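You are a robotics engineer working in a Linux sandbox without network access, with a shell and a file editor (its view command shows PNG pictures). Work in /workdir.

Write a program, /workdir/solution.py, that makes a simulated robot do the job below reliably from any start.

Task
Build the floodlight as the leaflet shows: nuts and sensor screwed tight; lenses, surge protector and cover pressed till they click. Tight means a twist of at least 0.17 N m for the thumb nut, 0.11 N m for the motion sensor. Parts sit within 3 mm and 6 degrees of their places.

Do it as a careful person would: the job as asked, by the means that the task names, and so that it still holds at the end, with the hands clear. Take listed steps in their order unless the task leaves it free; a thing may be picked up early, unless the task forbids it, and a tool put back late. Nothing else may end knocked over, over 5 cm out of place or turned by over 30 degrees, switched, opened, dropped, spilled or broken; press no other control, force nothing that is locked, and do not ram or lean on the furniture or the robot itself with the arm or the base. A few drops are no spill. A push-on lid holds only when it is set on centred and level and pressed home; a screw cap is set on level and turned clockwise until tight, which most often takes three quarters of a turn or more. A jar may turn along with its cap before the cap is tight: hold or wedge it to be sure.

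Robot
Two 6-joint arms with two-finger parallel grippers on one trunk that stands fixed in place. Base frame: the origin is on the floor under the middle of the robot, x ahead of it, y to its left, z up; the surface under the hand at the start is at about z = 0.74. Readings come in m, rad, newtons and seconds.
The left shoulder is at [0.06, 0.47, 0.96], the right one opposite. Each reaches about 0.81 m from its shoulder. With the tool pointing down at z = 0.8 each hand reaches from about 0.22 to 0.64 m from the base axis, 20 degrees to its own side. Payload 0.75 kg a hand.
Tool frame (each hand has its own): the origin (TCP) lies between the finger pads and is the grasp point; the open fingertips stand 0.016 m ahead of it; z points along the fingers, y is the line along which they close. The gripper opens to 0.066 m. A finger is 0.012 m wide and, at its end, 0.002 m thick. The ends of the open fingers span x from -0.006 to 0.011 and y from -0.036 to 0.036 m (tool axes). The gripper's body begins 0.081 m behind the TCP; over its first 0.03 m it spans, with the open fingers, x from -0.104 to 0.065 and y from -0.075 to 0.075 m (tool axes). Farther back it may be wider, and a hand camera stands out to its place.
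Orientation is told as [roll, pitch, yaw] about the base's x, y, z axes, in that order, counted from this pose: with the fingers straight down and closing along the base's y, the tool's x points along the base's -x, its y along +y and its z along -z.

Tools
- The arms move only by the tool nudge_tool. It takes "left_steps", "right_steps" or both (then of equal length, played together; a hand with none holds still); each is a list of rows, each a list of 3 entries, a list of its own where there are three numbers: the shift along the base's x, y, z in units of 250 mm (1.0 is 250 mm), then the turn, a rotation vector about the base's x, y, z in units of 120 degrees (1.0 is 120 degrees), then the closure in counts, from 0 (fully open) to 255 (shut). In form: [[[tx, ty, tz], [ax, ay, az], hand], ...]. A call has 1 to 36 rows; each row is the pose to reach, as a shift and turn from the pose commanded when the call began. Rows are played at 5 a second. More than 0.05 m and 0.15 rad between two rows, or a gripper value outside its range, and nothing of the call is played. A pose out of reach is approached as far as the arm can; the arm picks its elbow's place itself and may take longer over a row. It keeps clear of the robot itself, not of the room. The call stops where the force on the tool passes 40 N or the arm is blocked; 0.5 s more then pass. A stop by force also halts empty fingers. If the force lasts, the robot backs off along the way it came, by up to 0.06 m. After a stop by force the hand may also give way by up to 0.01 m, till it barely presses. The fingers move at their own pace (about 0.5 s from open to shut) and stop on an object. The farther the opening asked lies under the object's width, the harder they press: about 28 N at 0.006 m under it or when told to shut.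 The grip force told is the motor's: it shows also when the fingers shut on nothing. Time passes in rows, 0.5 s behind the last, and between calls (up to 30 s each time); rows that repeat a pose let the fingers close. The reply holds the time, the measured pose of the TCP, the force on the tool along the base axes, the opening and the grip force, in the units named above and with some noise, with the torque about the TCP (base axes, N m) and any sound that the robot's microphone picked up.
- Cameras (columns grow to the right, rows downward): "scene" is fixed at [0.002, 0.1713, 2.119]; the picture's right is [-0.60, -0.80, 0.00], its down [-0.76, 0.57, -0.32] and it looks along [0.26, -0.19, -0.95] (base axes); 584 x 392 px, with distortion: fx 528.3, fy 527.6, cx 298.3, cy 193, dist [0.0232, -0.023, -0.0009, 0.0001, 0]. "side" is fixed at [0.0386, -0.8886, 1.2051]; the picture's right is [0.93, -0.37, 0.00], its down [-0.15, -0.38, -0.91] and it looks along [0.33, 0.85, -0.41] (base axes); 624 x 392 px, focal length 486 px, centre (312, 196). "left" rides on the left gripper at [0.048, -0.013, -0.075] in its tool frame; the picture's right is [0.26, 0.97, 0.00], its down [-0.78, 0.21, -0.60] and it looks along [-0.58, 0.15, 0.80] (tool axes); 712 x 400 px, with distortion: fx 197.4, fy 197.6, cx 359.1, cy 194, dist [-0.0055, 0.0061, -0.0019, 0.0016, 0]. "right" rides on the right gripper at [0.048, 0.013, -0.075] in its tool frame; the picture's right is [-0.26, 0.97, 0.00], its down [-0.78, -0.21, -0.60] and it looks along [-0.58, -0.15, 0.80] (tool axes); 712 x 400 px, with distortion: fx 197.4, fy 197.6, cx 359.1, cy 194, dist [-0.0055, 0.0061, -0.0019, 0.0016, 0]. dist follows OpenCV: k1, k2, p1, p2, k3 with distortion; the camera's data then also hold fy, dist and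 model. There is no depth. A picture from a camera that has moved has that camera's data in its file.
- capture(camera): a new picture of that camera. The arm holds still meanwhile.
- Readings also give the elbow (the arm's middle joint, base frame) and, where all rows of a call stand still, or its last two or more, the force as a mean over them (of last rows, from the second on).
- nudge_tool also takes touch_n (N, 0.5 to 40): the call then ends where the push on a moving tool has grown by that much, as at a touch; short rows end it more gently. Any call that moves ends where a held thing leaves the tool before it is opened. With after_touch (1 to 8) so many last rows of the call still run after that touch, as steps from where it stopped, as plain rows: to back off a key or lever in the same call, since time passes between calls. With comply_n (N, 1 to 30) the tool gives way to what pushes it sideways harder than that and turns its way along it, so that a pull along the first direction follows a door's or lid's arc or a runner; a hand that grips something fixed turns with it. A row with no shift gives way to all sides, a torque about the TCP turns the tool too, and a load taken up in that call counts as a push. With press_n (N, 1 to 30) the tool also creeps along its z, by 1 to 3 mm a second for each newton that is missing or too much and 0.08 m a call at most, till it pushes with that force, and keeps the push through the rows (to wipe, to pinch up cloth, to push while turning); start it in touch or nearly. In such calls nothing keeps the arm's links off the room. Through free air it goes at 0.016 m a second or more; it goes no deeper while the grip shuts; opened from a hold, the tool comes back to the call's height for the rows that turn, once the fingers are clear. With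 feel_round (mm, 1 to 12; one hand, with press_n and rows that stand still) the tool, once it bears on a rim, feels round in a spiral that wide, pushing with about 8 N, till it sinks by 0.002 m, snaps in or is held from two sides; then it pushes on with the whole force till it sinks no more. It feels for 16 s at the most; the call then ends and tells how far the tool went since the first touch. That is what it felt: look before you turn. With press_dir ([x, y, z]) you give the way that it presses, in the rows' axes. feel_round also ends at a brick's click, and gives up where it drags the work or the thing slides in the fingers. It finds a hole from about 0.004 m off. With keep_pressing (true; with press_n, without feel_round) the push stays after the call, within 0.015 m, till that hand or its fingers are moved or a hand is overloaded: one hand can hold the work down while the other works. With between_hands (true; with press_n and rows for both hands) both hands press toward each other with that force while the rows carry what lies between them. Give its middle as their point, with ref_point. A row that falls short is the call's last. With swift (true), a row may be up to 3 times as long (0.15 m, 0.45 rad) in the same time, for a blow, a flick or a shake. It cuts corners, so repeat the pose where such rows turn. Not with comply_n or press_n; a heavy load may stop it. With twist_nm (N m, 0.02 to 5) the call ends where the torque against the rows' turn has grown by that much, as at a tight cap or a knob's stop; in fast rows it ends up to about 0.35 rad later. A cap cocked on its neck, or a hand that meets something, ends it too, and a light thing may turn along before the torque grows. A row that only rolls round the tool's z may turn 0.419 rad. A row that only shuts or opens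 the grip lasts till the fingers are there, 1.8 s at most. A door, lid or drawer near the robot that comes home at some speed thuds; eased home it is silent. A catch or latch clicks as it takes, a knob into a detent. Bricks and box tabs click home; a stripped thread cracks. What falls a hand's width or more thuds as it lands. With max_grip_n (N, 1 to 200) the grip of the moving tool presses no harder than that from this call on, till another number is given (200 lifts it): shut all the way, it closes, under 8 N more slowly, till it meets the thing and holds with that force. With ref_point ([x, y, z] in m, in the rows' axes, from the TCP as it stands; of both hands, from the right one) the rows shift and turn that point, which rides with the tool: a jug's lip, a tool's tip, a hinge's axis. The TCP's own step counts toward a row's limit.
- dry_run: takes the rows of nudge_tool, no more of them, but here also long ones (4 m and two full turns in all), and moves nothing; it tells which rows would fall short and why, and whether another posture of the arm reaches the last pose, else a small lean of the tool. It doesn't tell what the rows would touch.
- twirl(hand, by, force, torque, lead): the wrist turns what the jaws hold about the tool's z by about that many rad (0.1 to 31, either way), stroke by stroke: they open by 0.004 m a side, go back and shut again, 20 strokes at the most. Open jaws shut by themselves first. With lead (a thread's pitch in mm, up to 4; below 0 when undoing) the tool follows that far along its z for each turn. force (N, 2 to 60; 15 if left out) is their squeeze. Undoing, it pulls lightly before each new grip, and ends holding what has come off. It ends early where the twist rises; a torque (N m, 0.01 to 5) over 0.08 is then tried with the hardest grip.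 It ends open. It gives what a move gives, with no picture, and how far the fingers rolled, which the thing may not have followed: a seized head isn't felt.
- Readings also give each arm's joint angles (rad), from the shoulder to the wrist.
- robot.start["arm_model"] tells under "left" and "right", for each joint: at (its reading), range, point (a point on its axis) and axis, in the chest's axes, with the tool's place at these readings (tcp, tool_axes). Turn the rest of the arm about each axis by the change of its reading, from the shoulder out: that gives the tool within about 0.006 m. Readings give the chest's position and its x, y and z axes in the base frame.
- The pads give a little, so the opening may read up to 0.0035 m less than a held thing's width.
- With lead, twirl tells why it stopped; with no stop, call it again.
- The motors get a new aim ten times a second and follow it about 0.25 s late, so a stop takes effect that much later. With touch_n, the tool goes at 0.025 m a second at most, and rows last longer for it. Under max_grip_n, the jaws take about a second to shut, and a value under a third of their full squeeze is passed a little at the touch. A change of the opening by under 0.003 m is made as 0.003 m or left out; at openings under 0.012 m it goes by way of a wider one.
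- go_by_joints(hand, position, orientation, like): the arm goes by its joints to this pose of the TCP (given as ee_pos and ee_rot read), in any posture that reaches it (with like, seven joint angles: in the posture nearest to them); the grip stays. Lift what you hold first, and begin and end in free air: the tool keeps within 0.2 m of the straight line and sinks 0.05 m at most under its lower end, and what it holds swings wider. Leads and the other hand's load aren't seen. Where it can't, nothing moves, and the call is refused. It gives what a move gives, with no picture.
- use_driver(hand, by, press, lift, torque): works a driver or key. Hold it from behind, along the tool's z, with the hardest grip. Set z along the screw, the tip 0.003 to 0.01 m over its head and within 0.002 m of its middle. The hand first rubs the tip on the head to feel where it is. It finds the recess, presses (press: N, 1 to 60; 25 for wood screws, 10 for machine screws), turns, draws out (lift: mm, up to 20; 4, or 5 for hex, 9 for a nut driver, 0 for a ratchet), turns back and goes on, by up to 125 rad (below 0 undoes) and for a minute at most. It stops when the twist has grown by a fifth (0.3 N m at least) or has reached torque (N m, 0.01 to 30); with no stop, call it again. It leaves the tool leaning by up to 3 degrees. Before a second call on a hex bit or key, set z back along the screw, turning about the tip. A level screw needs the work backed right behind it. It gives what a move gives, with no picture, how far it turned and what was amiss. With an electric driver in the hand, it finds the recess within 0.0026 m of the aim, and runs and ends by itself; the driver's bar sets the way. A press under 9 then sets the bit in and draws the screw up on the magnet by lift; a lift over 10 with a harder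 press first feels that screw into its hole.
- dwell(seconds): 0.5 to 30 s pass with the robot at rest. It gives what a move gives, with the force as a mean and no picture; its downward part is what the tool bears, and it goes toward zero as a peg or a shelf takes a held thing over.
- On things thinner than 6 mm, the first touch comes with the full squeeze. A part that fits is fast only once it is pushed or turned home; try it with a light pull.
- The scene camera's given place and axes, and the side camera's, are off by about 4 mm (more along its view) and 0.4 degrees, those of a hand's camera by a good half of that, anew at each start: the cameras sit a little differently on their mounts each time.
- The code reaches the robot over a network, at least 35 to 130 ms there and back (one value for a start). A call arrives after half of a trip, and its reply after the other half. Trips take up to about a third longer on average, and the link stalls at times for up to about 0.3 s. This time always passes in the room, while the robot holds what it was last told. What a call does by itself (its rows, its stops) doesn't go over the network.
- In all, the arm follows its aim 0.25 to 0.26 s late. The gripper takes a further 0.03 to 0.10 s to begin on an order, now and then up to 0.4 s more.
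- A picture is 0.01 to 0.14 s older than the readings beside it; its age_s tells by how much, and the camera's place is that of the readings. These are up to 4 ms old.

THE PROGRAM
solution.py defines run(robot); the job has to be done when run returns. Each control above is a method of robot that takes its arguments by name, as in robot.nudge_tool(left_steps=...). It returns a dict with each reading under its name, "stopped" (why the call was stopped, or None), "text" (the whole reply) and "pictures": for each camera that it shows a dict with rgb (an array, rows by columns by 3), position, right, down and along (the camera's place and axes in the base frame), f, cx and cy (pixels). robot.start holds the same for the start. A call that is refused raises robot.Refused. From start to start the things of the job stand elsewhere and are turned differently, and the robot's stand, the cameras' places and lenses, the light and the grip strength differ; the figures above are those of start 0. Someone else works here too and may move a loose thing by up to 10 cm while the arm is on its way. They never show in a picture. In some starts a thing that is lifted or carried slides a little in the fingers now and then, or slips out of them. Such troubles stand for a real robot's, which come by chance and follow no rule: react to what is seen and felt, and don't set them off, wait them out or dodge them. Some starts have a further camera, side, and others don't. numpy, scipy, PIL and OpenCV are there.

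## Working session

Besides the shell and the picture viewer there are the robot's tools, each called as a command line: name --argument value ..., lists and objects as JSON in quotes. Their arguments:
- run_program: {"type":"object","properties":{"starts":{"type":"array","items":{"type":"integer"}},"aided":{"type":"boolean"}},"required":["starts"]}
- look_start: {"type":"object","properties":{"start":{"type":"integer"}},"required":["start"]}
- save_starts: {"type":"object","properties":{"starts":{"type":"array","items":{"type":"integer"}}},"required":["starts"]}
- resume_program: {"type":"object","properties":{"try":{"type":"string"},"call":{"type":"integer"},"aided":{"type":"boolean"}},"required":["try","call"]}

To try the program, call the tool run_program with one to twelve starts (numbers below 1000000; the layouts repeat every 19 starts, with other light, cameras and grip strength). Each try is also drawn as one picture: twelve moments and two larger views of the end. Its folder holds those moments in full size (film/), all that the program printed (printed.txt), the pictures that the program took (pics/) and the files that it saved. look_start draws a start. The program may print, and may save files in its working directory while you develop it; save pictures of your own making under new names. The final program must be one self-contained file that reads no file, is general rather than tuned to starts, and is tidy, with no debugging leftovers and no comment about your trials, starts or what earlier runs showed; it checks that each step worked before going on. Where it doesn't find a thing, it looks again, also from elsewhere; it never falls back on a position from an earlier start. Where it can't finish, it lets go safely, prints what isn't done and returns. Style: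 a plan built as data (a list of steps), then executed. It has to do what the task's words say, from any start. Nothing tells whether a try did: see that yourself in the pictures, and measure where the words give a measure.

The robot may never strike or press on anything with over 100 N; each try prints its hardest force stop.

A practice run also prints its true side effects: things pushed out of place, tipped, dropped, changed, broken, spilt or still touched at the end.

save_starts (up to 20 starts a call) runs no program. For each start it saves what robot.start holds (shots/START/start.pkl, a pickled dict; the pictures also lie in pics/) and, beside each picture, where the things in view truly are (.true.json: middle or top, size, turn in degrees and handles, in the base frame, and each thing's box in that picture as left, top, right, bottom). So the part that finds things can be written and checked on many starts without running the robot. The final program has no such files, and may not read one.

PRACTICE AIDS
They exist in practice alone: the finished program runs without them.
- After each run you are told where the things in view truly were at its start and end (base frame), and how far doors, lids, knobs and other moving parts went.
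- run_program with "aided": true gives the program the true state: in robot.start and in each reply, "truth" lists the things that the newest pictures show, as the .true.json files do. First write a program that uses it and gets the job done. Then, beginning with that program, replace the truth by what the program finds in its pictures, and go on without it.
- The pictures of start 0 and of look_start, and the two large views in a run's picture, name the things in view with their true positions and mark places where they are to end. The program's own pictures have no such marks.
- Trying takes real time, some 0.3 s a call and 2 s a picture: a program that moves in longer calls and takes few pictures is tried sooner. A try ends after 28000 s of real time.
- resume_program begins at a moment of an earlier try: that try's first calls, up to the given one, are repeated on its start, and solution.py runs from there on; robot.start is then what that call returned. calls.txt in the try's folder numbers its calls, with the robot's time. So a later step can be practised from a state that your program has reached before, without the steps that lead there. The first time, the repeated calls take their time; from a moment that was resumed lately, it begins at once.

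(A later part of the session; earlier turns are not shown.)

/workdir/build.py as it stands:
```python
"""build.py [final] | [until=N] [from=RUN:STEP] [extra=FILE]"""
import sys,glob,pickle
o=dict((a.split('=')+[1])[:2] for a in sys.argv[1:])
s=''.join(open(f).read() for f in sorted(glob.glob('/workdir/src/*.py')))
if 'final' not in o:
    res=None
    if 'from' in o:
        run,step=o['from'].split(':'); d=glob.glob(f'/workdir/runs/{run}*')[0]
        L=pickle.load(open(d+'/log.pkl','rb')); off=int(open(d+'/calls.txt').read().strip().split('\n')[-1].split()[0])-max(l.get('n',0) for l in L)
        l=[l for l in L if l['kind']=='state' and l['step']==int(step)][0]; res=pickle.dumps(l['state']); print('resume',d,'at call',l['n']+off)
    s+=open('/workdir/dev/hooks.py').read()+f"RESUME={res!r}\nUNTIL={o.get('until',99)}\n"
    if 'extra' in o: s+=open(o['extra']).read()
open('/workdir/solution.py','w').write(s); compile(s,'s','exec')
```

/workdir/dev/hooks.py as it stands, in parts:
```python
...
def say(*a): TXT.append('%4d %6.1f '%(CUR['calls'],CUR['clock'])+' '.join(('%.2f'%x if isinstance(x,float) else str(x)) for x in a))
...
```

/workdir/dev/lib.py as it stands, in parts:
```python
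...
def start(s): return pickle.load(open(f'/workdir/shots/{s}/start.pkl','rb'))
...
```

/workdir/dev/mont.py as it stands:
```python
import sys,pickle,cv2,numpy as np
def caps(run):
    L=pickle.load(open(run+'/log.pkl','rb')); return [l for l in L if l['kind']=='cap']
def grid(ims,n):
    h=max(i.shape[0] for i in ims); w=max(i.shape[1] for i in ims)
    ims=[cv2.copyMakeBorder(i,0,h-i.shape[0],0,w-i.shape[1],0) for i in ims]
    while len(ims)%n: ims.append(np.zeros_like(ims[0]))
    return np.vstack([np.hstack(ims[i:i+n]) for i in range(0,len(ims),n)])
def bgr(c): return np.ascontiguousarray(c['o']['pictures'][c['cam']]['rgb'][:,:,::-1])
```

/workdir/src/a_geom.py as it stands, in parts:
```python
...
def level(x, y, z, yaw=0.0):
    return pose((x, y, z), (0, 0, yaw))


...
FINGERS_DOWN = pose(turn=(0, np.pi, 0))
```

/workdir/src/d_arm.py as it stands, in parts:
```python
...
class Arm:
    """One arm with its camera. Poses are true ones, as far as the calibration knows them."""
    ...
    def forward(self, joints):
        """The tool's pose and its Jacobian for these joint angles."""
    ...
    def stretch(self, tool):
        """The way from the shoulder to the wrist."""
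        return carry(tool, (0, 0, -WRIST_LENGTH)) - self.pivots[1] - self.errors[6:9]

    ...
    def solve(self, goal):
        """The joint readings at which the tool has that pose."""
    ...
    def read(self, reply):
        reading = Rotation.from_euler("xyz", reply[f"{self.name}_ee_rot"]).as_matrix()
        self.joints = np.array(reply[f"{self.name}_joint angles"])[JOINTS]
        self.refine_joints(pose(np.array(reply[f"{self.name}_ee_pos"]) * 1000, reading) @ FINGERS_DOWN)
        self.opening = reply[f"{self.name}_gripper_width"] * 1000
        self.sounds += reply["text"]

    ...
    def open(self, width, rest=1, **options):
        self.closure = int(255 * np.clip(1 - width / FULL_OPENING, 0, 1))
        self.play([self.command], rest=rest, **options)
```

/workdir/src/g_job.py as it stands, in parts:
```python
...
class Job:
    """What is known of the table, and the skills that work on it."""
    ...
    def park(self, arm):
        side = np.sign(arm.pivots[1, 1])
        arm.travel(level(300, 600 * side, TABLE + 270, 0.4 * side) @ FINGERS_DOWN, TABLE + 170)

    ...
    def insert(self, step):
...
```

```bash
cd /workdir; ./lg 020 10 99 'zzz' | cut -c1-200 | grep -v '^ *File\|^ *[~^]\|^ [a-z]' | head -170
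```

```text
 0 0.0 STEP 10 lamp driver
 0 0.0 PICK lamp driver [348. -447. 740.] right lean -22.00 yaw 45.00 cost 5.25
 1 685.1 mv r [338. -455. 833.] miss [-1. 1. 1.2 -0.1 -0.6 0.3] e [3 -7 13 9 -6 -13]
 2 685.1 fit DRIVER_SHAPE 0.83 [1.18 2.54 -0.68 0.18 0.02 0.03]
 2 685.1 found [350.63 -446.04 739.32] true [-2.6 -1. 0.7 0. 45. ]
 3 686.8 mv r [345. -448. 787.] miss [-2.7 1.1 -0.2 0.1 0. 0.1] e [0 0 17 13 -1 -14]
 4 686.8 fit DRIVER_SHAPE 0.91 [0.8 1.76 -0.35 -0.11 -0.01 -0.09]
 4 686.8 found [352.44 -445.36 739.65] true [-4.4 -1.6 0.3 0. 45. ]
 5 688.4 mv r [351. -448. 772.] miss [1.7 0.6 1.4 0.2 -0.7 0.4] e [-4 1 16 27 5 -35]
 6 689.3 st [1. -0.5 0.6 0. ] e [-1 1 14 8 0 -13] F [-7 0 4]
 7 690.1 st [1.2 -0.2 0.3 -0.1] e [0 14 12 11 -2 -14] F [-1 0 -2]
 8 690.9 st [1.3 -0.2 0.2 0.1] e [0 13 11 21 -3 -26] F [2 -1 -1]
 9 691.8 st [-0.6 -0.5 -0. 0.1] e [-1 11 12 2 -3 -9] F [-1 0 -2]
 10 692.6 st [-0.5 -0.5 -0.2 0. ] e [-1 13 10 -8 -3 1] F [-3 0 -1]
 11 694.0 open (0,) 35.00 27.90
 12 697.9 mv r [452. 54. 817.] miss [-4.4 -0.3 -4.8 -0.6 0.3 0.2] e [6 1 25 -3 -7 2]
 13 697.9 fit body 0.62 [-0.09 0.36 -0.62 0.04 -0.47 -0.22]
 13 697.9 fit DRIVER_SHAPE 0.69 [-0.29 1.79 0.33 1.44 -0.11 -0.22]
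 13 697.9 held [5.38 0.29 28.32] part [33.23 69.32 48.24 0.81 0.03 0.12] true [0.7 -1.7 0.8 0. 91. ]
 14 699.7 mv r [455. 53. 806.] miss [-0.6 -0.3 -2.5 -0.2 0.2 0.1] e [-1 10 14 0 2 0]
 15 699.7 fit body 0.68 [0.14 0.02 -0.03 0.06 0.23 0.27]
 15 699.7 fit DRIVER_SHAPE 0.53 [-1.93 1.4 -1.73 1.91 -0.69 -0.19]
 15 699.7 held [4.67 2.21 30.44] part [35.62 69.29 35.3 1.73 -1.18 -0.41] true [2.5 -3.8 1.7 1. 91. ]
 16 701.2 st [0.2 2.2 6.5 -0.2] e [-1 17 1 1 8 3] F [-18 -19 1] z 40.4 true [2.9 -3.7 1.6 1. 91. ]
 17 702.2 st [-0.1 -0.7 -6.5 -0.3] e [1 10 10 -6 -4 7] F [4 5 2] z 27.4 true [2.1 -2.9 1.6 2. 91. ]
 18 703.5 st [-1.3 -1.8 -5.1 0. ] e [1 37 21 -6 -8 5] F [22 26 -6] z 28.8 true [2.3 -2.8 1.2 2. 91. ]
 19 704.4 st [-1.2 -1. -1.6 0.5] e [1 31 34 -3 -15 -8] F [21 24 -5] z 32.3 true [3.2 -3.6 0.7 2. 91. ]
 20 705.4 st [0.1 0.2 1.6 -0. ] e [1 19 25 -4 -8 -3] F [7 7 -2] z 35.5 true [2.9 -2.8 1.5 2. 91. ]
 21 706.6 st 1 [-0.5 -0.8 -2. -0. ] e [1 11 11 -6 1 1] F [-17 -20 2] z 26.9 true [2.5 -2.7 1.1 2. 91. ]
 22 707.6 st 1 [0.3 0.3 4.1 -0.2] e [1 0 4 -7 13 7] F [-13 -16 10] z 27.0 true [2.7 -2.9 1. 2. 91. ]
 23 708.7 st 1 [-1.3 2.2 -1.3 -0. ] e [4 -2 18 -4 -4 3] F [-11 -11 5] z 21.6 true [2.3 -2.7 1.4 2. 91. ]
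 24 709.7 st 0 [0.1 0.3 0. -0. ] e [4 22 15 -2 -5 2] F [9 11 -3] z 21.6 true [2.3 -3.1 1.4 2. 91. ]
 25 711.2 open (43,) 43.10 0.00
 26 712.6 mv r [457. 55. 829.] miss [0.8 0.1 -0.3 0.3 -0.5 0. ] e [-1 22 43 -2 -23 -5]
 27 712.6 fit body 0.58 [0. 0.11 -0.03 0.08 0.26 0.03]
 27 712.6 fit DRIVER_SHAPE 0.95 [-0.34 0.47 -0.03 0.18 0.05 -0.19]
 27 712.6 DONE lamp driver true [1.1 -0.7 0. 0. 90. ]
 27 712.6 STEP 11 gear cover
 27 712.6 PICK gear cover [347. -283. 740.] right lean -15.00 yaw -22.00 cost 4.33
 28 717.7 mv r [331. -275. 849.] miss [0.1 0.9 1.5 0.3 -0.2 0.1] e [2 19 4 2 -1 -2]
 29 717.7 fit COVER_SHAPE 0.92 [-0.79 2.52 -0.6 0.18 0.04 -0.66]
 29 717.7 found [349.63 -283.21 739.4 ] true [-2.6 0.2 0.6 0. 158. ]
 30 719.6 mv r [346. -282. 797.] miss [-0.9 -0.1 1.8 -0. -0.2 -0.1] e [5 -3 8 -4 3 8]
 31 719.6 fit COVER_SHAPE 0.94 [-0.26 0.15 -0.6 0.37 0.11 0. ]
 31 719.6 found [349.87 -283.03 739.4 ] true [-2.9 0. 0.6 0. 158. ]
 32 721.3 mv r [346. -281. 773.] miss [-0.8 0.4 -0.2 -0.1 0.1 0.4] e [2 4 5 2 0 -6]
 33 722.1 st [-0.3 -1.6 -0.3 -0.5] e [1 6 4 -2 7 6] F [-2 -3 5]
 34 723.0 st [0. -0.1 -0.5 -0.1] e [2 14 5 -5 4 9] F [0 0 0]
 35 724.6 open (0,) 46.80 28.20
 36 729.2 mv r [457. 36. 837.] miss [0.4 -0.8 -4.1 0.4 -0.7 -0.1] e [0 11 18 -5 -3 2]
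 37 729.2 fit body 0.74 [0.11 -0.07 -0.76 0.03 0.63 -0.06]
 37 729.2 fit COVER_SHAPE 0.89 [-0.53 1.27 0.49 0.39 -0.06 0.01]
 37 729.2 held [4.42 0.53 29.9 ] part [38.57 49.57 67. 0.77 -0.94 -0.05] true [0.2 -1.2 -1. 1. -90. ]
 38 731.4 mv r [457. 36. 825.] miss [-0.7 0.3 -1.8 1. -1. 0.2] e [3 6 8 -1 -4 -2]
 39 731.4 fit body 0.66 [-0.27 -0.01 -0.59 0.02 0.64 -0. ]
 39 731.4 fit COVER_SHAPE 0.89 [-0.07 0.02 0.02 -0.02 0.16 -0. ]
 39 731.4 held [4.4 0.6 29.89] part [38.27 49.36 54.86 0.94 -0.36 0.12] true [0.8 -0.9 -0.9 1. -89. ]
 40 733.1 st [-1.3 -0.8 -3.2 0.2] e [3 15 -1 -1 6 -2] F [-4 -2 2] z 47.8 true [1.1 -1.3 0.2 0. -89. ]
 41 734.4 st [-0.6 -1.1 -5. -0. ] e [3 42 1 -2 4 -1] F [19 22 -4] z 46.0 true [1.4 -1. -0. 0. -90. ]
 42 735.2 st [-1.1 -1.6 -6.5 -0.1] e [3 41 8 -3 0 0] F [4 6 -5] z 44.5 true [0.9 -0.5 -0.5 0. -90. ]
 43 736.1 st [0.7 0.7 3. 0.1] e [3 40 -12 -3 12 -1] F [-9 -10 -3] z 54.0 true [1.1 -0.7 -1. 1. -89. ]
 44 737.9 st [-2.1 -2.7 -12. -0.1] e [3 11 14 -3 -3 -1] F [-17 -20 1] z 39.0 true [0.9 -0.3 -1. 1. -90. ]
 45 739.5 st [-0.8 -1.2 -6.2 0. ] e [3 46 -1 -2 7 0] F [18 20 -5] z 44.8 true [0.5 -0.9 0.2 0. -90. ]
 46 740.4 st [-0.6 -0.9 -5.8 -0.1] e [3 45 -2 -3 7 1] F [19 21 -4] z 45.2 true [1.3 -1.1 -0.2 0. -90. ]
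 47 741.8 st 1 [-1.7 -2.7 -8.9 -0.1] e [3 5 20 -5 -7 2] F [-4 -5 2] z 37.0 true [1.4 -0.4 -0. 0. -90. ]
 48 742.6 st 1 [-0.9 -1.7 11.7 -0.1] e [3 0 20 -4 -9 0] F [3 2 4] z 33.7 true [0.7 -1.4 0.3 0. -90. ]
 49 743.6 st 1 [-0.6 -1.7 7.8 -0.1] e [2 0 22 -3 -12 -1] F [2 2 4] z 29.8 true [1.4 -1.4 0.2 0. -90. ]
 50 744.5 st 1 [-0.4 -0.9 4.9 -0.1] e [2 0 20 -1 -14 -2] F [-13 -13 2] z 26.9 true [1.2 -1.2 0.1 0. -90. ]
 51 745.3 st 1 [0.1 -0.3 2.2 0. ] e [2 8 1 -2 -3 -2] F [-5 -6 4] z 24.2 true [0.7 -0.8 -0.2 0. -90. ]
 52 746.1 st 1 [0.6 0.5 1.8 -0.1] e [2 -1 3 -2 0 2] F [10 13 11] z 23.8 true [1.2 -1.5 0.2 0. -90. ]
 53 747.0 st 4 [0.7 0.7 1.7 -0.1] e [2 -8 1 1 -7 0] F [12 13 13] z 23.7 true [1. -1.8 0.3 0. -90. ]
 54 748.4 st 12 [-0.4 -0.4 -0.2 0. ] e [2 -23 -12 4 -15 0] F [-10 -11 16] z 23.5 true [0.5 -1.3 0.5 0. -90. ]
 55 749.6 TEXT nudge_tool None ['heard: snap']
 55 749.6 st 18 [-0. -0.1 -0.9 0.1] e [1 -41 -13 9 -27 -5] F [-11 -12 18] z 22.6 true [1.6 -1.3 0.4 0. -90. ]
 56 751.8 st 0 [0.1 0.2 0.4 0. ] e [2 24 4 1 -4 -3] F [17 20 0] z 23.0 true [1.5 -1.4 -0. 0. -90. ]
 57 753.2 open (55,) 54.90 0.10
 58 754.8 mv r [454. 31. 826.] miss [-1.8 -3. -9. -0.1 -0.2 0.2] e [0 40 20 -3 -4 -5]
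 59 754.8 fit body 0.35 [1.36 -1.44 2.13 -0.12 -0.2 -0.36]
 59 754.8 TROUBLE the body isn't seen
 59 754.8 Traceback (most recent call last):
<run_path>.Trouble: the body isn't seen
```

```bash
cd /workdir
cat dev/x2.py dev/x3.py dev/x4.py dev/x5.py; cat dev/t9.py dev/plot.py
```

```text
def _run(robot):
    j=Job(robot); a=j.arms[0]; j.park(j.arms[1]); R={}; rng=np.random.default_rng(0)
    for P,yaw in (((390,252,830),0),((385,-10,830),-90)):
        o=robot.go_by_joints(hand='left',position=[x/1000 for x in P],orientation=[0,0,yaw*DEG]); a.read(o)
        G=level(*P,yaw*DEG)@FINGERS_DOWN; C=[G]
        def go(*Ts):
            rows=[[(c[:3]/250).tolist(),(c[3:]/120/DEG).tolist(),0] for c in (difference(T,C[0]) for T in Ts)]
            a.read(robot.nudge_tool(left_steps=rows)); C[0]=Ts[-1]; e=difference(a.tool,C[0]); u=unit(a.stretch(G)*[1,1,0]); M=np.array([u,np.cross(UP,u),UP])
            return np.r_[M@e[:3],M@e[3:]*1000]
        for pat in range(4):
            E=[]
            for i in range(7):
                T=pose(G[:3,3]+rng.normal(0,1,3),level(0,0,0,rng.normal(0,.004))[:3,:3]@G[:3,:3]); q=a.solve(T)
                F=lambda d,s=1:a.forward(q+s*np.array(d)/1000)[0]
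                if pat==0: e=go(raised(T,20),raised(T,20),raised(T,10),T)
                if pat==1: d=[12,-40,25,15,25,15]; e=go(F(d),F(d),F(d,.5),T)
                if pat==2: d=[12,-30,-25,15,55,15]; e=go(F(d),F(d),F(d,.5),T)
                if pat==3: d=[12,-30,-25,15,55,15]; e=go(F(d),F(d),F(d,.6),F(d,.3),F(d,.12),T)
                e2=go(raised(T,-5)); e3=go(raised(T,-8),raised(T,-11)); E.append([e,e2-e,e3-e])
            E=np.array(E); R[P,pat]=E; say(P,pat,'e',E[:,0].mean(0),'sd',E[:,0].std(0),'\n   d5',E[:,1].mean(0)[[0,1,2,5]],E[:,1].std(0)[[0,1,2,5]],'d11',E[:,2].mean(0)[[0,1,2,5]],E[:,2].std(0)[[0,1,2,5]])
def _run(robot):
    j=Job(robot); a=j.arms[0]; j.park(j.arms[1])
    for P,yaw in (((450,470,860),0),((635,470,860),0)):
        o=robot.go_by_joints(hand='left',position=[x/1000 for x in P],orientation=[0,0,yaw*DEG]); a.read(o)
        G=level(*P,yaw*DEG)@FINGERS_DOWN; C=[G]
        def go(*Ts):
            rows=[[(c[:3]/250).tolist(),(c[3:]/120/DEG).tolist(),0] for c in (difference(T,C[0]) for T in Ts)]
            robot.nudge_tool(left_steps=rows); C[0]=Ts[-1]
        for i in range(7): go(*[pose(np.array((-8,-8,20))*s)@G for s in (1,1,.5,0)])
        for ax in range(2):
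            for s in [.4]*20+[-.4]*20: go(pose(np.eye(3)[ax]*s)@C[0])
def _run(robot):
    j=Job(robot); a=j.arms[0]; j.park(j.arms[1])
    for P,amp in (((635,470,860),100),((635,470,860),25),((450,470,860),50)):
        o=robot.go_by_joints(hand='left',position=[x/1000 for x in P],orientation=[0,0,0]); a.read(o)
        G=level(*P)@FINGERS_DOWN; C=[G]; q0=a.solve(G)
        def go(*ds):
            Ts=[a.forward(q0+np.array(d)/1000)[0] for d in ds]
            rows=[[(c[:3]/250).tolist(),(c[3:]/120/DEG).tolist(),0] for c in (difference(T,C[0]) for T in Ts)]
            robot.nudge_tool(left_steps=rows); C[0]=Ts[-1]
        W=np.array([0,0,0,.5,1,1]); R=np.eye(6)[5]*amp
        for x in [*range(0,16,2),*range(16,-16,-2),*range(-16,1,2),20,-20,10,-10,0]: go(W*x+R,W*x)
def _run(robot):
    j=Job(robot); j.park(j.arms[0]); D=[]; rng=np.random.default_rng(1)
    P=(320,-150,880); robot.go_by_joints(hand='right',position=[x/1000 for x in P],orientation=[0,0,1.0]); O=level(*P,1.0)@FINGERS_DOWN
    C=[(yaw,0,747,0) for yaw in range(0,181,15)]+[(yaw,0,z,0) for yaw in (0,90,180) for z in (737,755,762,770,780)]+[(yaw,lean,747,0) for yaw in (0,30,60,120,150,180) for lean in (-25,-12,12,25)]+[(90,0,747,120),(60,0,747,120)]
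    for yaw,lean,z,g in C:
        lo,hi=160,320
        for i in range(6):
            x=(lo+hi)/2; rows=[]
            for G in (level(x+70,-150,860,yaw*DEG),level(x,-150,z,yaw*DEG)):
                c=difference(G@pose(turn=(0,lean*DEG,0))@FINGERS_DOWN@pose((0,0,-12)),O); rows.append([(c[:3]/250).tolist(),(c[3:]/120/DEG).tolist(),g])
            t=robot.r.dry_run(right_steps=rows)['text']
            if 'every row' in t: hi=x
            else: lo=x
        D.append((yaw,lean,z,g,hi))
    pickle.dump(D,open('r.pkl','wb')); say(' '.join('%d,%d,%d,%d:%d'%d for d in D))
from t8 import *
from plot import plot
S=series(sys.argv[1]); c=[];q=[];pc=[];p=[]
for n,name,rows,C,qq,clock in S:
    if name=='go_by_joints': q0=a.solve(C); p0=C[:3,3]
    c.append((a.solve(C)-q0)*1000); q.append((qq-q0)*1000); pc.append(C[:3,3]-p0); p.append(a.forward(qq)[0][:3,3]-p0)
c,q,p,pc=map(np.array,(c,q,p,pc))
cv2.imwrite('v/a.png',np.vstack([plot([c[:,i],q[:,i]],h=130) for i in range(6)]+[plot([pc[:,i],p[:,i]],h=130) for i in range(3)]))
import numpy as np,cv2
def plot(series,h=150,w=1500,marks=None):
    im=np.full((h,w,3),255,np.uint8); lo=min(np.min(s) for s in series); hi=max(np.max(s) for s in series)+1e-9
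    Y=lambda v:int(h-8-(v-lo)/(hi-lo)*(h-16))
    if lo<0<hi: cv2.line(im,(0,Y(0)),(w,Y(0)),(200,200,200))
    for s,c in zip(series,[(255,0,0),(0,0,255),(0,150,0)]):
        P=np.array([(40+i*(w-50)/len(s),Y(v)) for i,v in enumerate(s)],np.int32); cv2.polylines(im,[P],False,c)
        for p in P: cv2.circle(im,tuple(map(int,p)),2,c,-1)
    cv2.putText(im,'%.0f'%hi,(0,14),0,.45,(0,0,0)); cv2.putText(im,'%.0f'%lo,(0,h-4),0,.45,(0,0,0)); im[-1]=0
    return im
```

```bash
cd /workdir; cat dev/t8.py; python3 dev/t9.py 011
```

```text
from lib import *
np.set_printoptions(formatter={'float':lambda x:'%6.1f'%x})
class R_: start=start(0)
a=Arm(R_(),'left')
def series(run):
    L=[l for l in pickle.load(open(f'runs/{run}_start0/log.pkl','rb')) if l['kind']=='call']; C=None; out=[]
    for l in L:
        if l['name']=='go_by_joints' and l['kw']['hand']=='left': C=level(*np.array(l['kw']['position'])*1000,l['kw']['orientation'][2])@FINGERS_DOWN; rows=[]
        elif C is None: continue
        elif l['name']=='dwell': rows=[]
        elif 'left_steps' in l['kw']:
            rows=[pose(C[:3,3]+np.array(r[0])*250,pose(turn=np.array(r[1])*120*DEG)[:3,:3]@C[:3,:3]) for r in l['kw']['left_steps']]; C=rows[-1]
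        else: continue
        a.read(l['o']); out.append((l['n'],l['name'],rows,C,a.joints.copy(),l['o']['clock']))
    return out
if __name__=='__main__':
  t=0
  for n,name,rows,C,q,clock in series('010'):
    if 87<=n<=102 or 45<=n<=65 and n%3==0: qc=a.solve(C); print(n,'%.1f'%(clock-t),C[:3,3],qc*1000,(q-qc)*1000)
    t=clock
```

View /workdir/v/a.png

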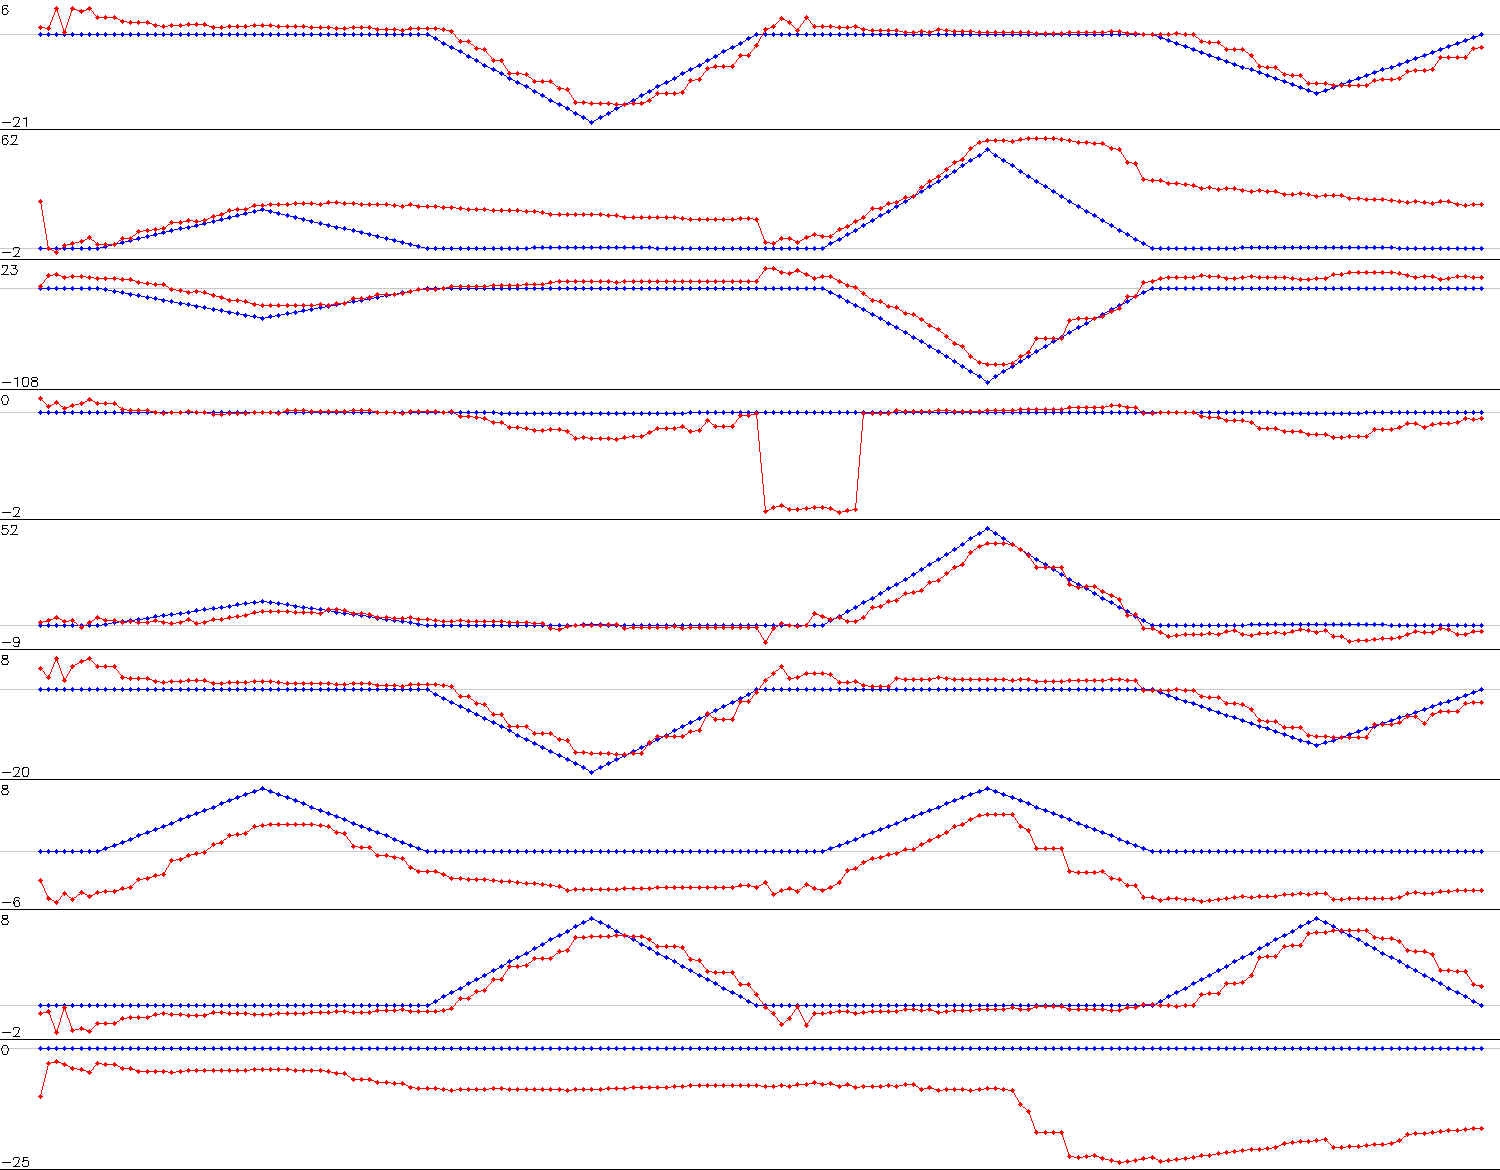

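```bash
cd /workdir; cat > dev/t13.py <<'E'
from lib import *
class R: start=start(0)
A={n:Arm(R,n) for n in('left','right')}
D=[]
for run in sys.argv[1:]:
    L=pickle.load(open(glob.glob(f'/workdir/runs/{run}*')[0]+'/log.pkl','rb'))
    calls={l['n']:l for l in L if l['kind']=='call'}; prev={}
    for l in L:
        if l['kind']!='play': continue
        n=l['arm']; a=A[n]
        if n in prev:
            c0,e0=prev[n]; c1=l['cmd'][-1]; e1=(l['q']-c1)*1000
            J=a.forward(c1)[1]
            rows=calls[l['n']]['kw'][n+'_steps']
            D.append((run,l['n'],(c1-c0)*1000,e0,e1,J,np.linalg.norm(a.stretch(a.forward(c1)[0])),c1,len(rows)))
        prev[n]=(l['cmd'][-1],(l['q']-l['cmd'][-1])*1000)
pickle.dump(D,open('/tmp/D.pkl','wb'))
I=lambda x:' '.join('%4d'%v for v in np.round(x))
for run,n,d,e0,e1,J,r,c,k in D:
    if run=='020' and np.abs(d).max()<200: print(n,k,'r %d q4 %.2f'%(r,c[4]),'| d',I(d),'| dq',I(d+e1-e0),'| e',I(e1))
E
python3 dev/t13.py 014 018 019 020
```

```text
5 3 r 229 q4 0.26 | d    4   76  -12  192  -32 -198 | dq    0   77  -13  206  -26 -219 | e   -4    1   16   27    5  -35
6 1 r 229 q4 0.26 | d    0   15    0   27   -6  -25 | dq    2   14   -2    8  -11   -2 | e   -1    1   14    8    0  -13
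7 1 r 229 q4 0.26 | d    0  -11    0  -13    3   14 | dq    2    2   -2  -10    0   13 | e    0   14   12   11   -2  -14
8 1 r 229 q4 0.26 | d    0    2    0  -10    1   10 | dq    0    1   -1   -1    1   -1 | e    0   13   11   21   -3  -26
9 1 r 229 q4 0.26 | d    0    1    0  -13    2   15 | dq   -1   -2    0  -32    2   32 | e   -1   11   12    2   -3   -9
10 1 r 229 q4 0.26 | d    0   -2    0    7    1   -6 | dq    0    1   -1   -3    1    4 | e   -1   13   10   -8   -3    1
11 3 r 229 q4 0.26 | d    0    0    0    0    0    0 | dq    0   -1    0   23    0  -25 | e   -1   13   10   14   -3  -24
14 2 r 597 q4 1.14 | d    7   32  -36  -24    5   10 | dq    0   40  -47  -20   13    7 | e   -1   10   14    0    2    0
16 1 r 597 q4 1.14 | d    0   -8    0   -9   -4   -5 | dq    1   -2  -13   -8    2   -2 | e   -1   17    1    1    8    3
17 2 r 597 q4 1.13 | d    0   22    0   -4   -2   -2 | dq    1   15    9  -11  -13    2 | e    1   10   10   -6   -4    7
18 3 r 597 q4 1.14 | d    0  -35    0    1    6   -2 | dq    0   -8   11    1    2   -5 | e    1   37   21   -6   -8    5
19 1 r 597 q4 1.14 | d    0   -5    0    1   -1    0 | dq    0  -12   13    3   -8  -12 | e    1   31   34   -3  -15   -8
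20 1 r 597 q4 1.13 | d    0   11    0   -1   -4    6 | dq    0    0   -9   -1    2   11 | e    1   19   25   -4   -8   -3
21 3 r 597 q4 1.13 | d    0   28    2    0   -7   -2 | dq    0   19  -12   -2    3    2 | e    1   11   11   -6    1    1
22 2 r 597 q4 1.12 | d    0   15    0    1  -13   -3 | dq    0    4   -7    0   -1    3 | e    1    0    4   -7   13    7
23 1 r 597 q4 1.11 | d    0    4    0    0   -3   -1 | dq    3    3   14    3  -21   -5 | e    4   -2   18   -4   -4    3
24 2 r 597 q4 1.11 | d    0  -21   -2    0    2    1 | dq   -1    2   -4    3    2    0 | e    4   22   15   -2   -5    2
25 3 r 597 q4 1.11 | d    0    0    0    0    0    0 | dq    0    0    0    1    0   -3 | e    3   22   15   -1   -5   -1
26 4 r 600 q4 1.19 | d    5  -49  -53   -9   81   21 | dq    0  -48  -25  -10   62   16 | e   -1   22   43   -2  -23   -5
30 4 r 311 q4 0.50 | d  -49  186    5  -91 -167   77 | dq  -46  164    8  -97 -162   88 | e    5   -3    8   -4    3    8
32 4 r 310 q4 0.44 | d    1   69    4  -59  -64   68 | dq   -2   76    1  -53  -68   54 | e    2    4    5    2    0   -6
33 1 r 310 q4 0.43 | d    0   10    0  -15   -8   20 | dq   -1   11   -1  -19    0   32 | e    1    6    4   -2    7    6
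34 1 r 310 q4 0.43 | d    0   -8    0    2   -6   -6 | dq    0    0    1   -1   -9   -3 | e    2   14    5   -5    4    9
35 3 r 310 q4 0.43 | d    0    0    0    0    0    0 | dq   -1    1   -1   -4   -3    1 | e    1   15    4   -9    0   10
38 4 r 598 q4 1.26 | d   -6   13   35    7  -31   -9 | dq   -3    8   25   11  -31  -13 | e    3    6    8   -1   -4   -2
40 1 r 598 q4 1.25 | d    0    7    0   -2   -3    1 | dq    0   16   -9   -1    7    1 | e    3   15   -1   -1    6   -2
41 3 r 598 q4 1.25 | d    0  -25    0   -1   -3    2 | dq    0    2    2   -3   -4    3 | e    3   42    1   -2    4   -1
42 1 r 598 q4 1.25 | d    0   -1    0    1    1    0 | dq    0   -1    7    0   -4    1 | e    3   41    8   -3    0    0
43 1 r 598 q4 1.25 | d    0   -4    0    0    0   -1 | dq    0   -5  -20    0   12   -1 | e    3   40  -12   -3   12   -1
44 4 r 598 q4 1.25 | d    0   40    0    0   -2    1 | dq    0   11   26    0  -17    1 | e    3   11   14   -3   -3   -1
45 4 r 598 q4 1.25 | d    0  -36    0    1   -2   -2 | dq   -1   -2  -15    1    9   -2 | e    3   46   -1   -2    7    0
46 1 r 598 q4 1.25 | d    0    1    0    0    1    0 | dq    0    0   -1    0    0    2 | e    3   45   -2   -3    7    1
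47 4 r 598 q4 1.25 | d    0   41    1    0   -4   -2 | dq    0    1   23   -2  -18   -1 | e    3    5   20   -5   -7    2
48 1 r 598 q4 1.24 | d    0   11    0    0   -9   -2 | dq    0    6    0    1  -11   -3 | e    3    0   20   -4   -9    0
49 1 r 598 q4 1.23 | d    0    6    0    0   -5   -1 | dq    0    6    2    1   -7   -2 | e    2    0   22   -3  -12   -1
50 1 r 598 q4 1.23 | d    0    6    0    0   -5   -1 | dq    0    6   -2    2   -6   -2 | e    2    0   20   -1  -14   -2
51 1 r 598 q4 1.22 | d    0    6    0    0   -5   -1 | dq    0   14  -19   -1    6   -1 | e    2    8    1   -2   -3   -2
52 1 r 598 q4 1.22 | d    0    9    0    0   -8   -2 | dq    0    0    2    0   -6    2 | e    2   -1    3   -2    0    2
53 1 r 598 q4 1.22 | d    0    7    4   -1    4    0 | dq    0   -1    2    2   -3   -1 | e    2   -8    1    1   -7    0
54 4 r 597 q4 1.23 | d    0   16   12   -4   11    1 | dq    0    0   -1    0    3    0 | e    2  -23  -12    4  -15    0
55 3 r 597 q4 1.24 | d    0   15    9   -3    6    0 | dq   -1   -2    8    2   -7   -4 | e    1  -41  -13    9  -27   -5
56 7 r 598 q4 1.22 | d    0  -61  -27    8  -16    0 | dq    0    4  -10   -1    7    2 | e    2   24    4    1   -4   -3
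57 3 r 598 q4 1.22 | d    0    0    0    0    0    0 | dq    0   -2   14   -1   -3   -2 | e    2   22   18    0   -7   -5
58 5 r 598 q4 1.27 | d    2  -86   12   -3   50    5 | dq    0  -68   14   -6   53    6 | e    0   40   20   -3   -4   -5
```

```bash
cd /workdir; python3 dev/t9.py 012
```

```text
(no output)
```

View /workdir/v/a.png

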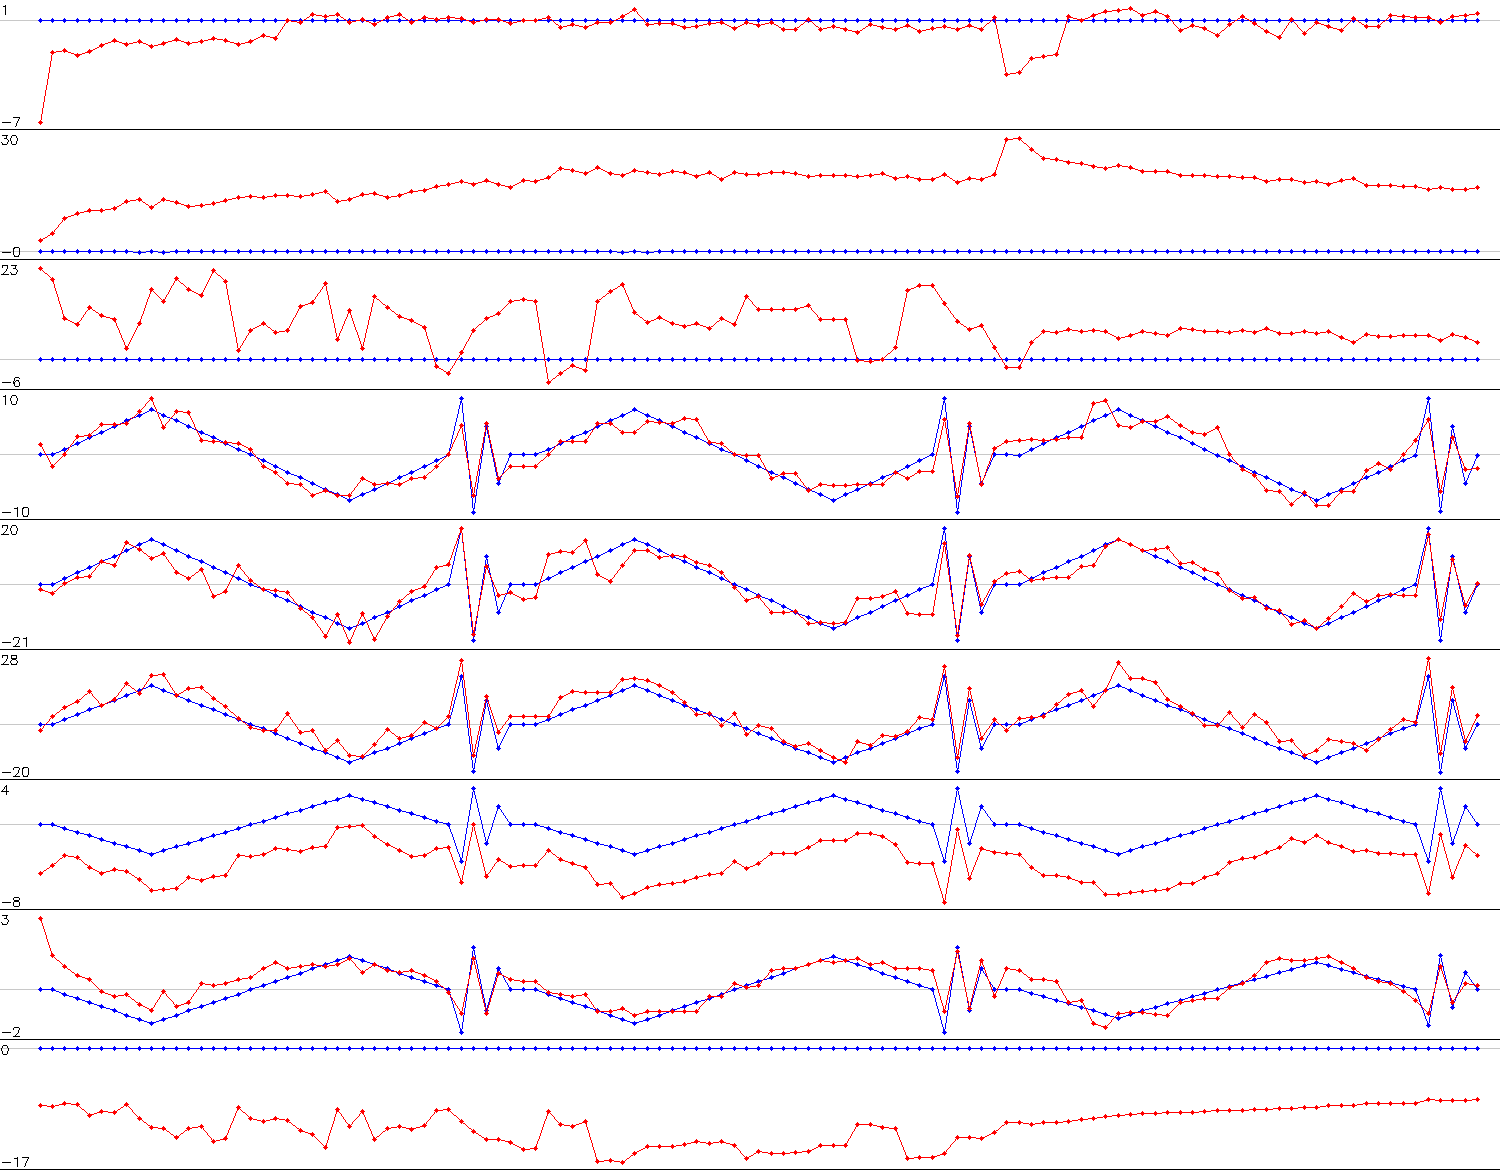

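```bash
cd /workdir; cat > dev/x7.py <<'E'
def _run(robot):
    j=Job(robot); a=j.arms[0]; j.park(j.arms[1])
    def go(q):
        tool=a.forward(q)[0]@FINGERS_DOWN
        a.read(robot.go_by_joints(hand='left',position=(tool[:3,3]/1000).tolist(),orientation=Rotation.from_matrix(tool[:3,:3]).as_euler('xyz').tolist(),like=np.insert(q,2,0).tolist()))
        say((q-q0)*1000,((a.joints-q)*1000).round(1))
    for P in ((655,470,800),(290,470,800)):
        q0=a.solve(level(*P)@FINGERS_DOWN)
        W=np.array([0,0,0,.5,1,1])
        for x in [*range(0,16,2),*range(16,-8,-2),20,-20,10,-10,0]: go(q0+W*x/1000)
        for x in (5,10,15,20,25,30,15,0,-5,-10,-15,0): go(q0+np.eye(6)[1]*x/1000)
        for g in (0,100,0):
            a.read(robot.nudge_tool(left_steps=[[[0,0,0],[0,0,0],g]]*2)); say('nudge',((a.joints-q0)*1000).round(1))
        go(q0+np.eye(6)[5]*2.5); go(q0-np.eye(6)[5]*2.5)
E
python3 build.py extra=dev/x7.py
```

```text
(no output)
```

run_program --starts '[0]' --aided true

```text
start 0: the program ran to its end; ended at 90 s after 85 calls; force stops 0; side effects: none; picture: runs/021_start0/film.png
truly, at the start (base frame, m): diode board middle [0.392, 0.252, 0.757], turned 0.0 degrees; lens plate middle [0.392, 0.328, 0.759], turned 0.0 degrees; lamp driver middle [0.348, -0.447, 0.751], turned 45.0 degrees; thumb nut middle [0.241, 0.001, 0.746], turned -111.0 degrees; thumb nut middle [0.553, 0.067, 0.746], turned -136.0 degrees; frosted lens middle [0.288, 0.159, 0.749], turned 27.0 degrees; frosted lens middle [0.382, -0.37, 0.749], turned 159.0 degrees; frosted lens middle [0.253, -0.408, 0.749], turned 67.0 degrees; frosted lens middle [0.257, -0.066, 0.749], turned 4.0 degrees; frosted lens middle [0.431, -0.465, 0.749], turned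 -112.0 degrees; surge protector middle [0.591, -0.383, 0.752], turned -111.0 degrees; gear cover middle [0.347, -0.283, 0.755], turned 158.0 degrees; motion sensor middle [0.638, -0.2, 0.755], turned 79.0 degrees; floodlight body middle [0.422, -0.001, 0.766], turned -90.0 degrees; leaflet middle [0.712, 0.074, 0.873], turned -91.0 degrees
truly, at the end (base frame, m): diode board middle [0.392, 0.252, 0.757], turned 0.0 degrees; lens plate middle [0.392, 0.328, 0.759], turned 0.0 degrees; lamp driver middle [0.348, -0.447, 0.751], turned 45.0 degrees; thumb nut middle [0.241, 0.001, 0.746], turned -111.0 degrees; thumb nut middle [0.553, 0.067, 0.746], turned -136.0 degrees; frosted lens middle [0.288, 0.159, 0.749], turned 27.0 degrees; frosted lens middle [0.382, -0.37, 0.749], turned 159.0 degrees; frosted lens middle [0.253, -0.408, 0.749], turned 67.0 degrees; frosted lens middle [0.257, -0.066, 0.749], turned 4.0 degrees; frosted lens middle [0.431, -0.465, 0.749], turned -112.0 degrees; surge protector middle [0.591, -0.383, 0.752], turned -111.0 degrees; gear cover middle [0.347, -0.283, 0.755], turned 158.0 degrees; motion sensor middle [0.638, -0.2, 0.755], turned 79.0 degrees
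calls 85 clock 89.7
```

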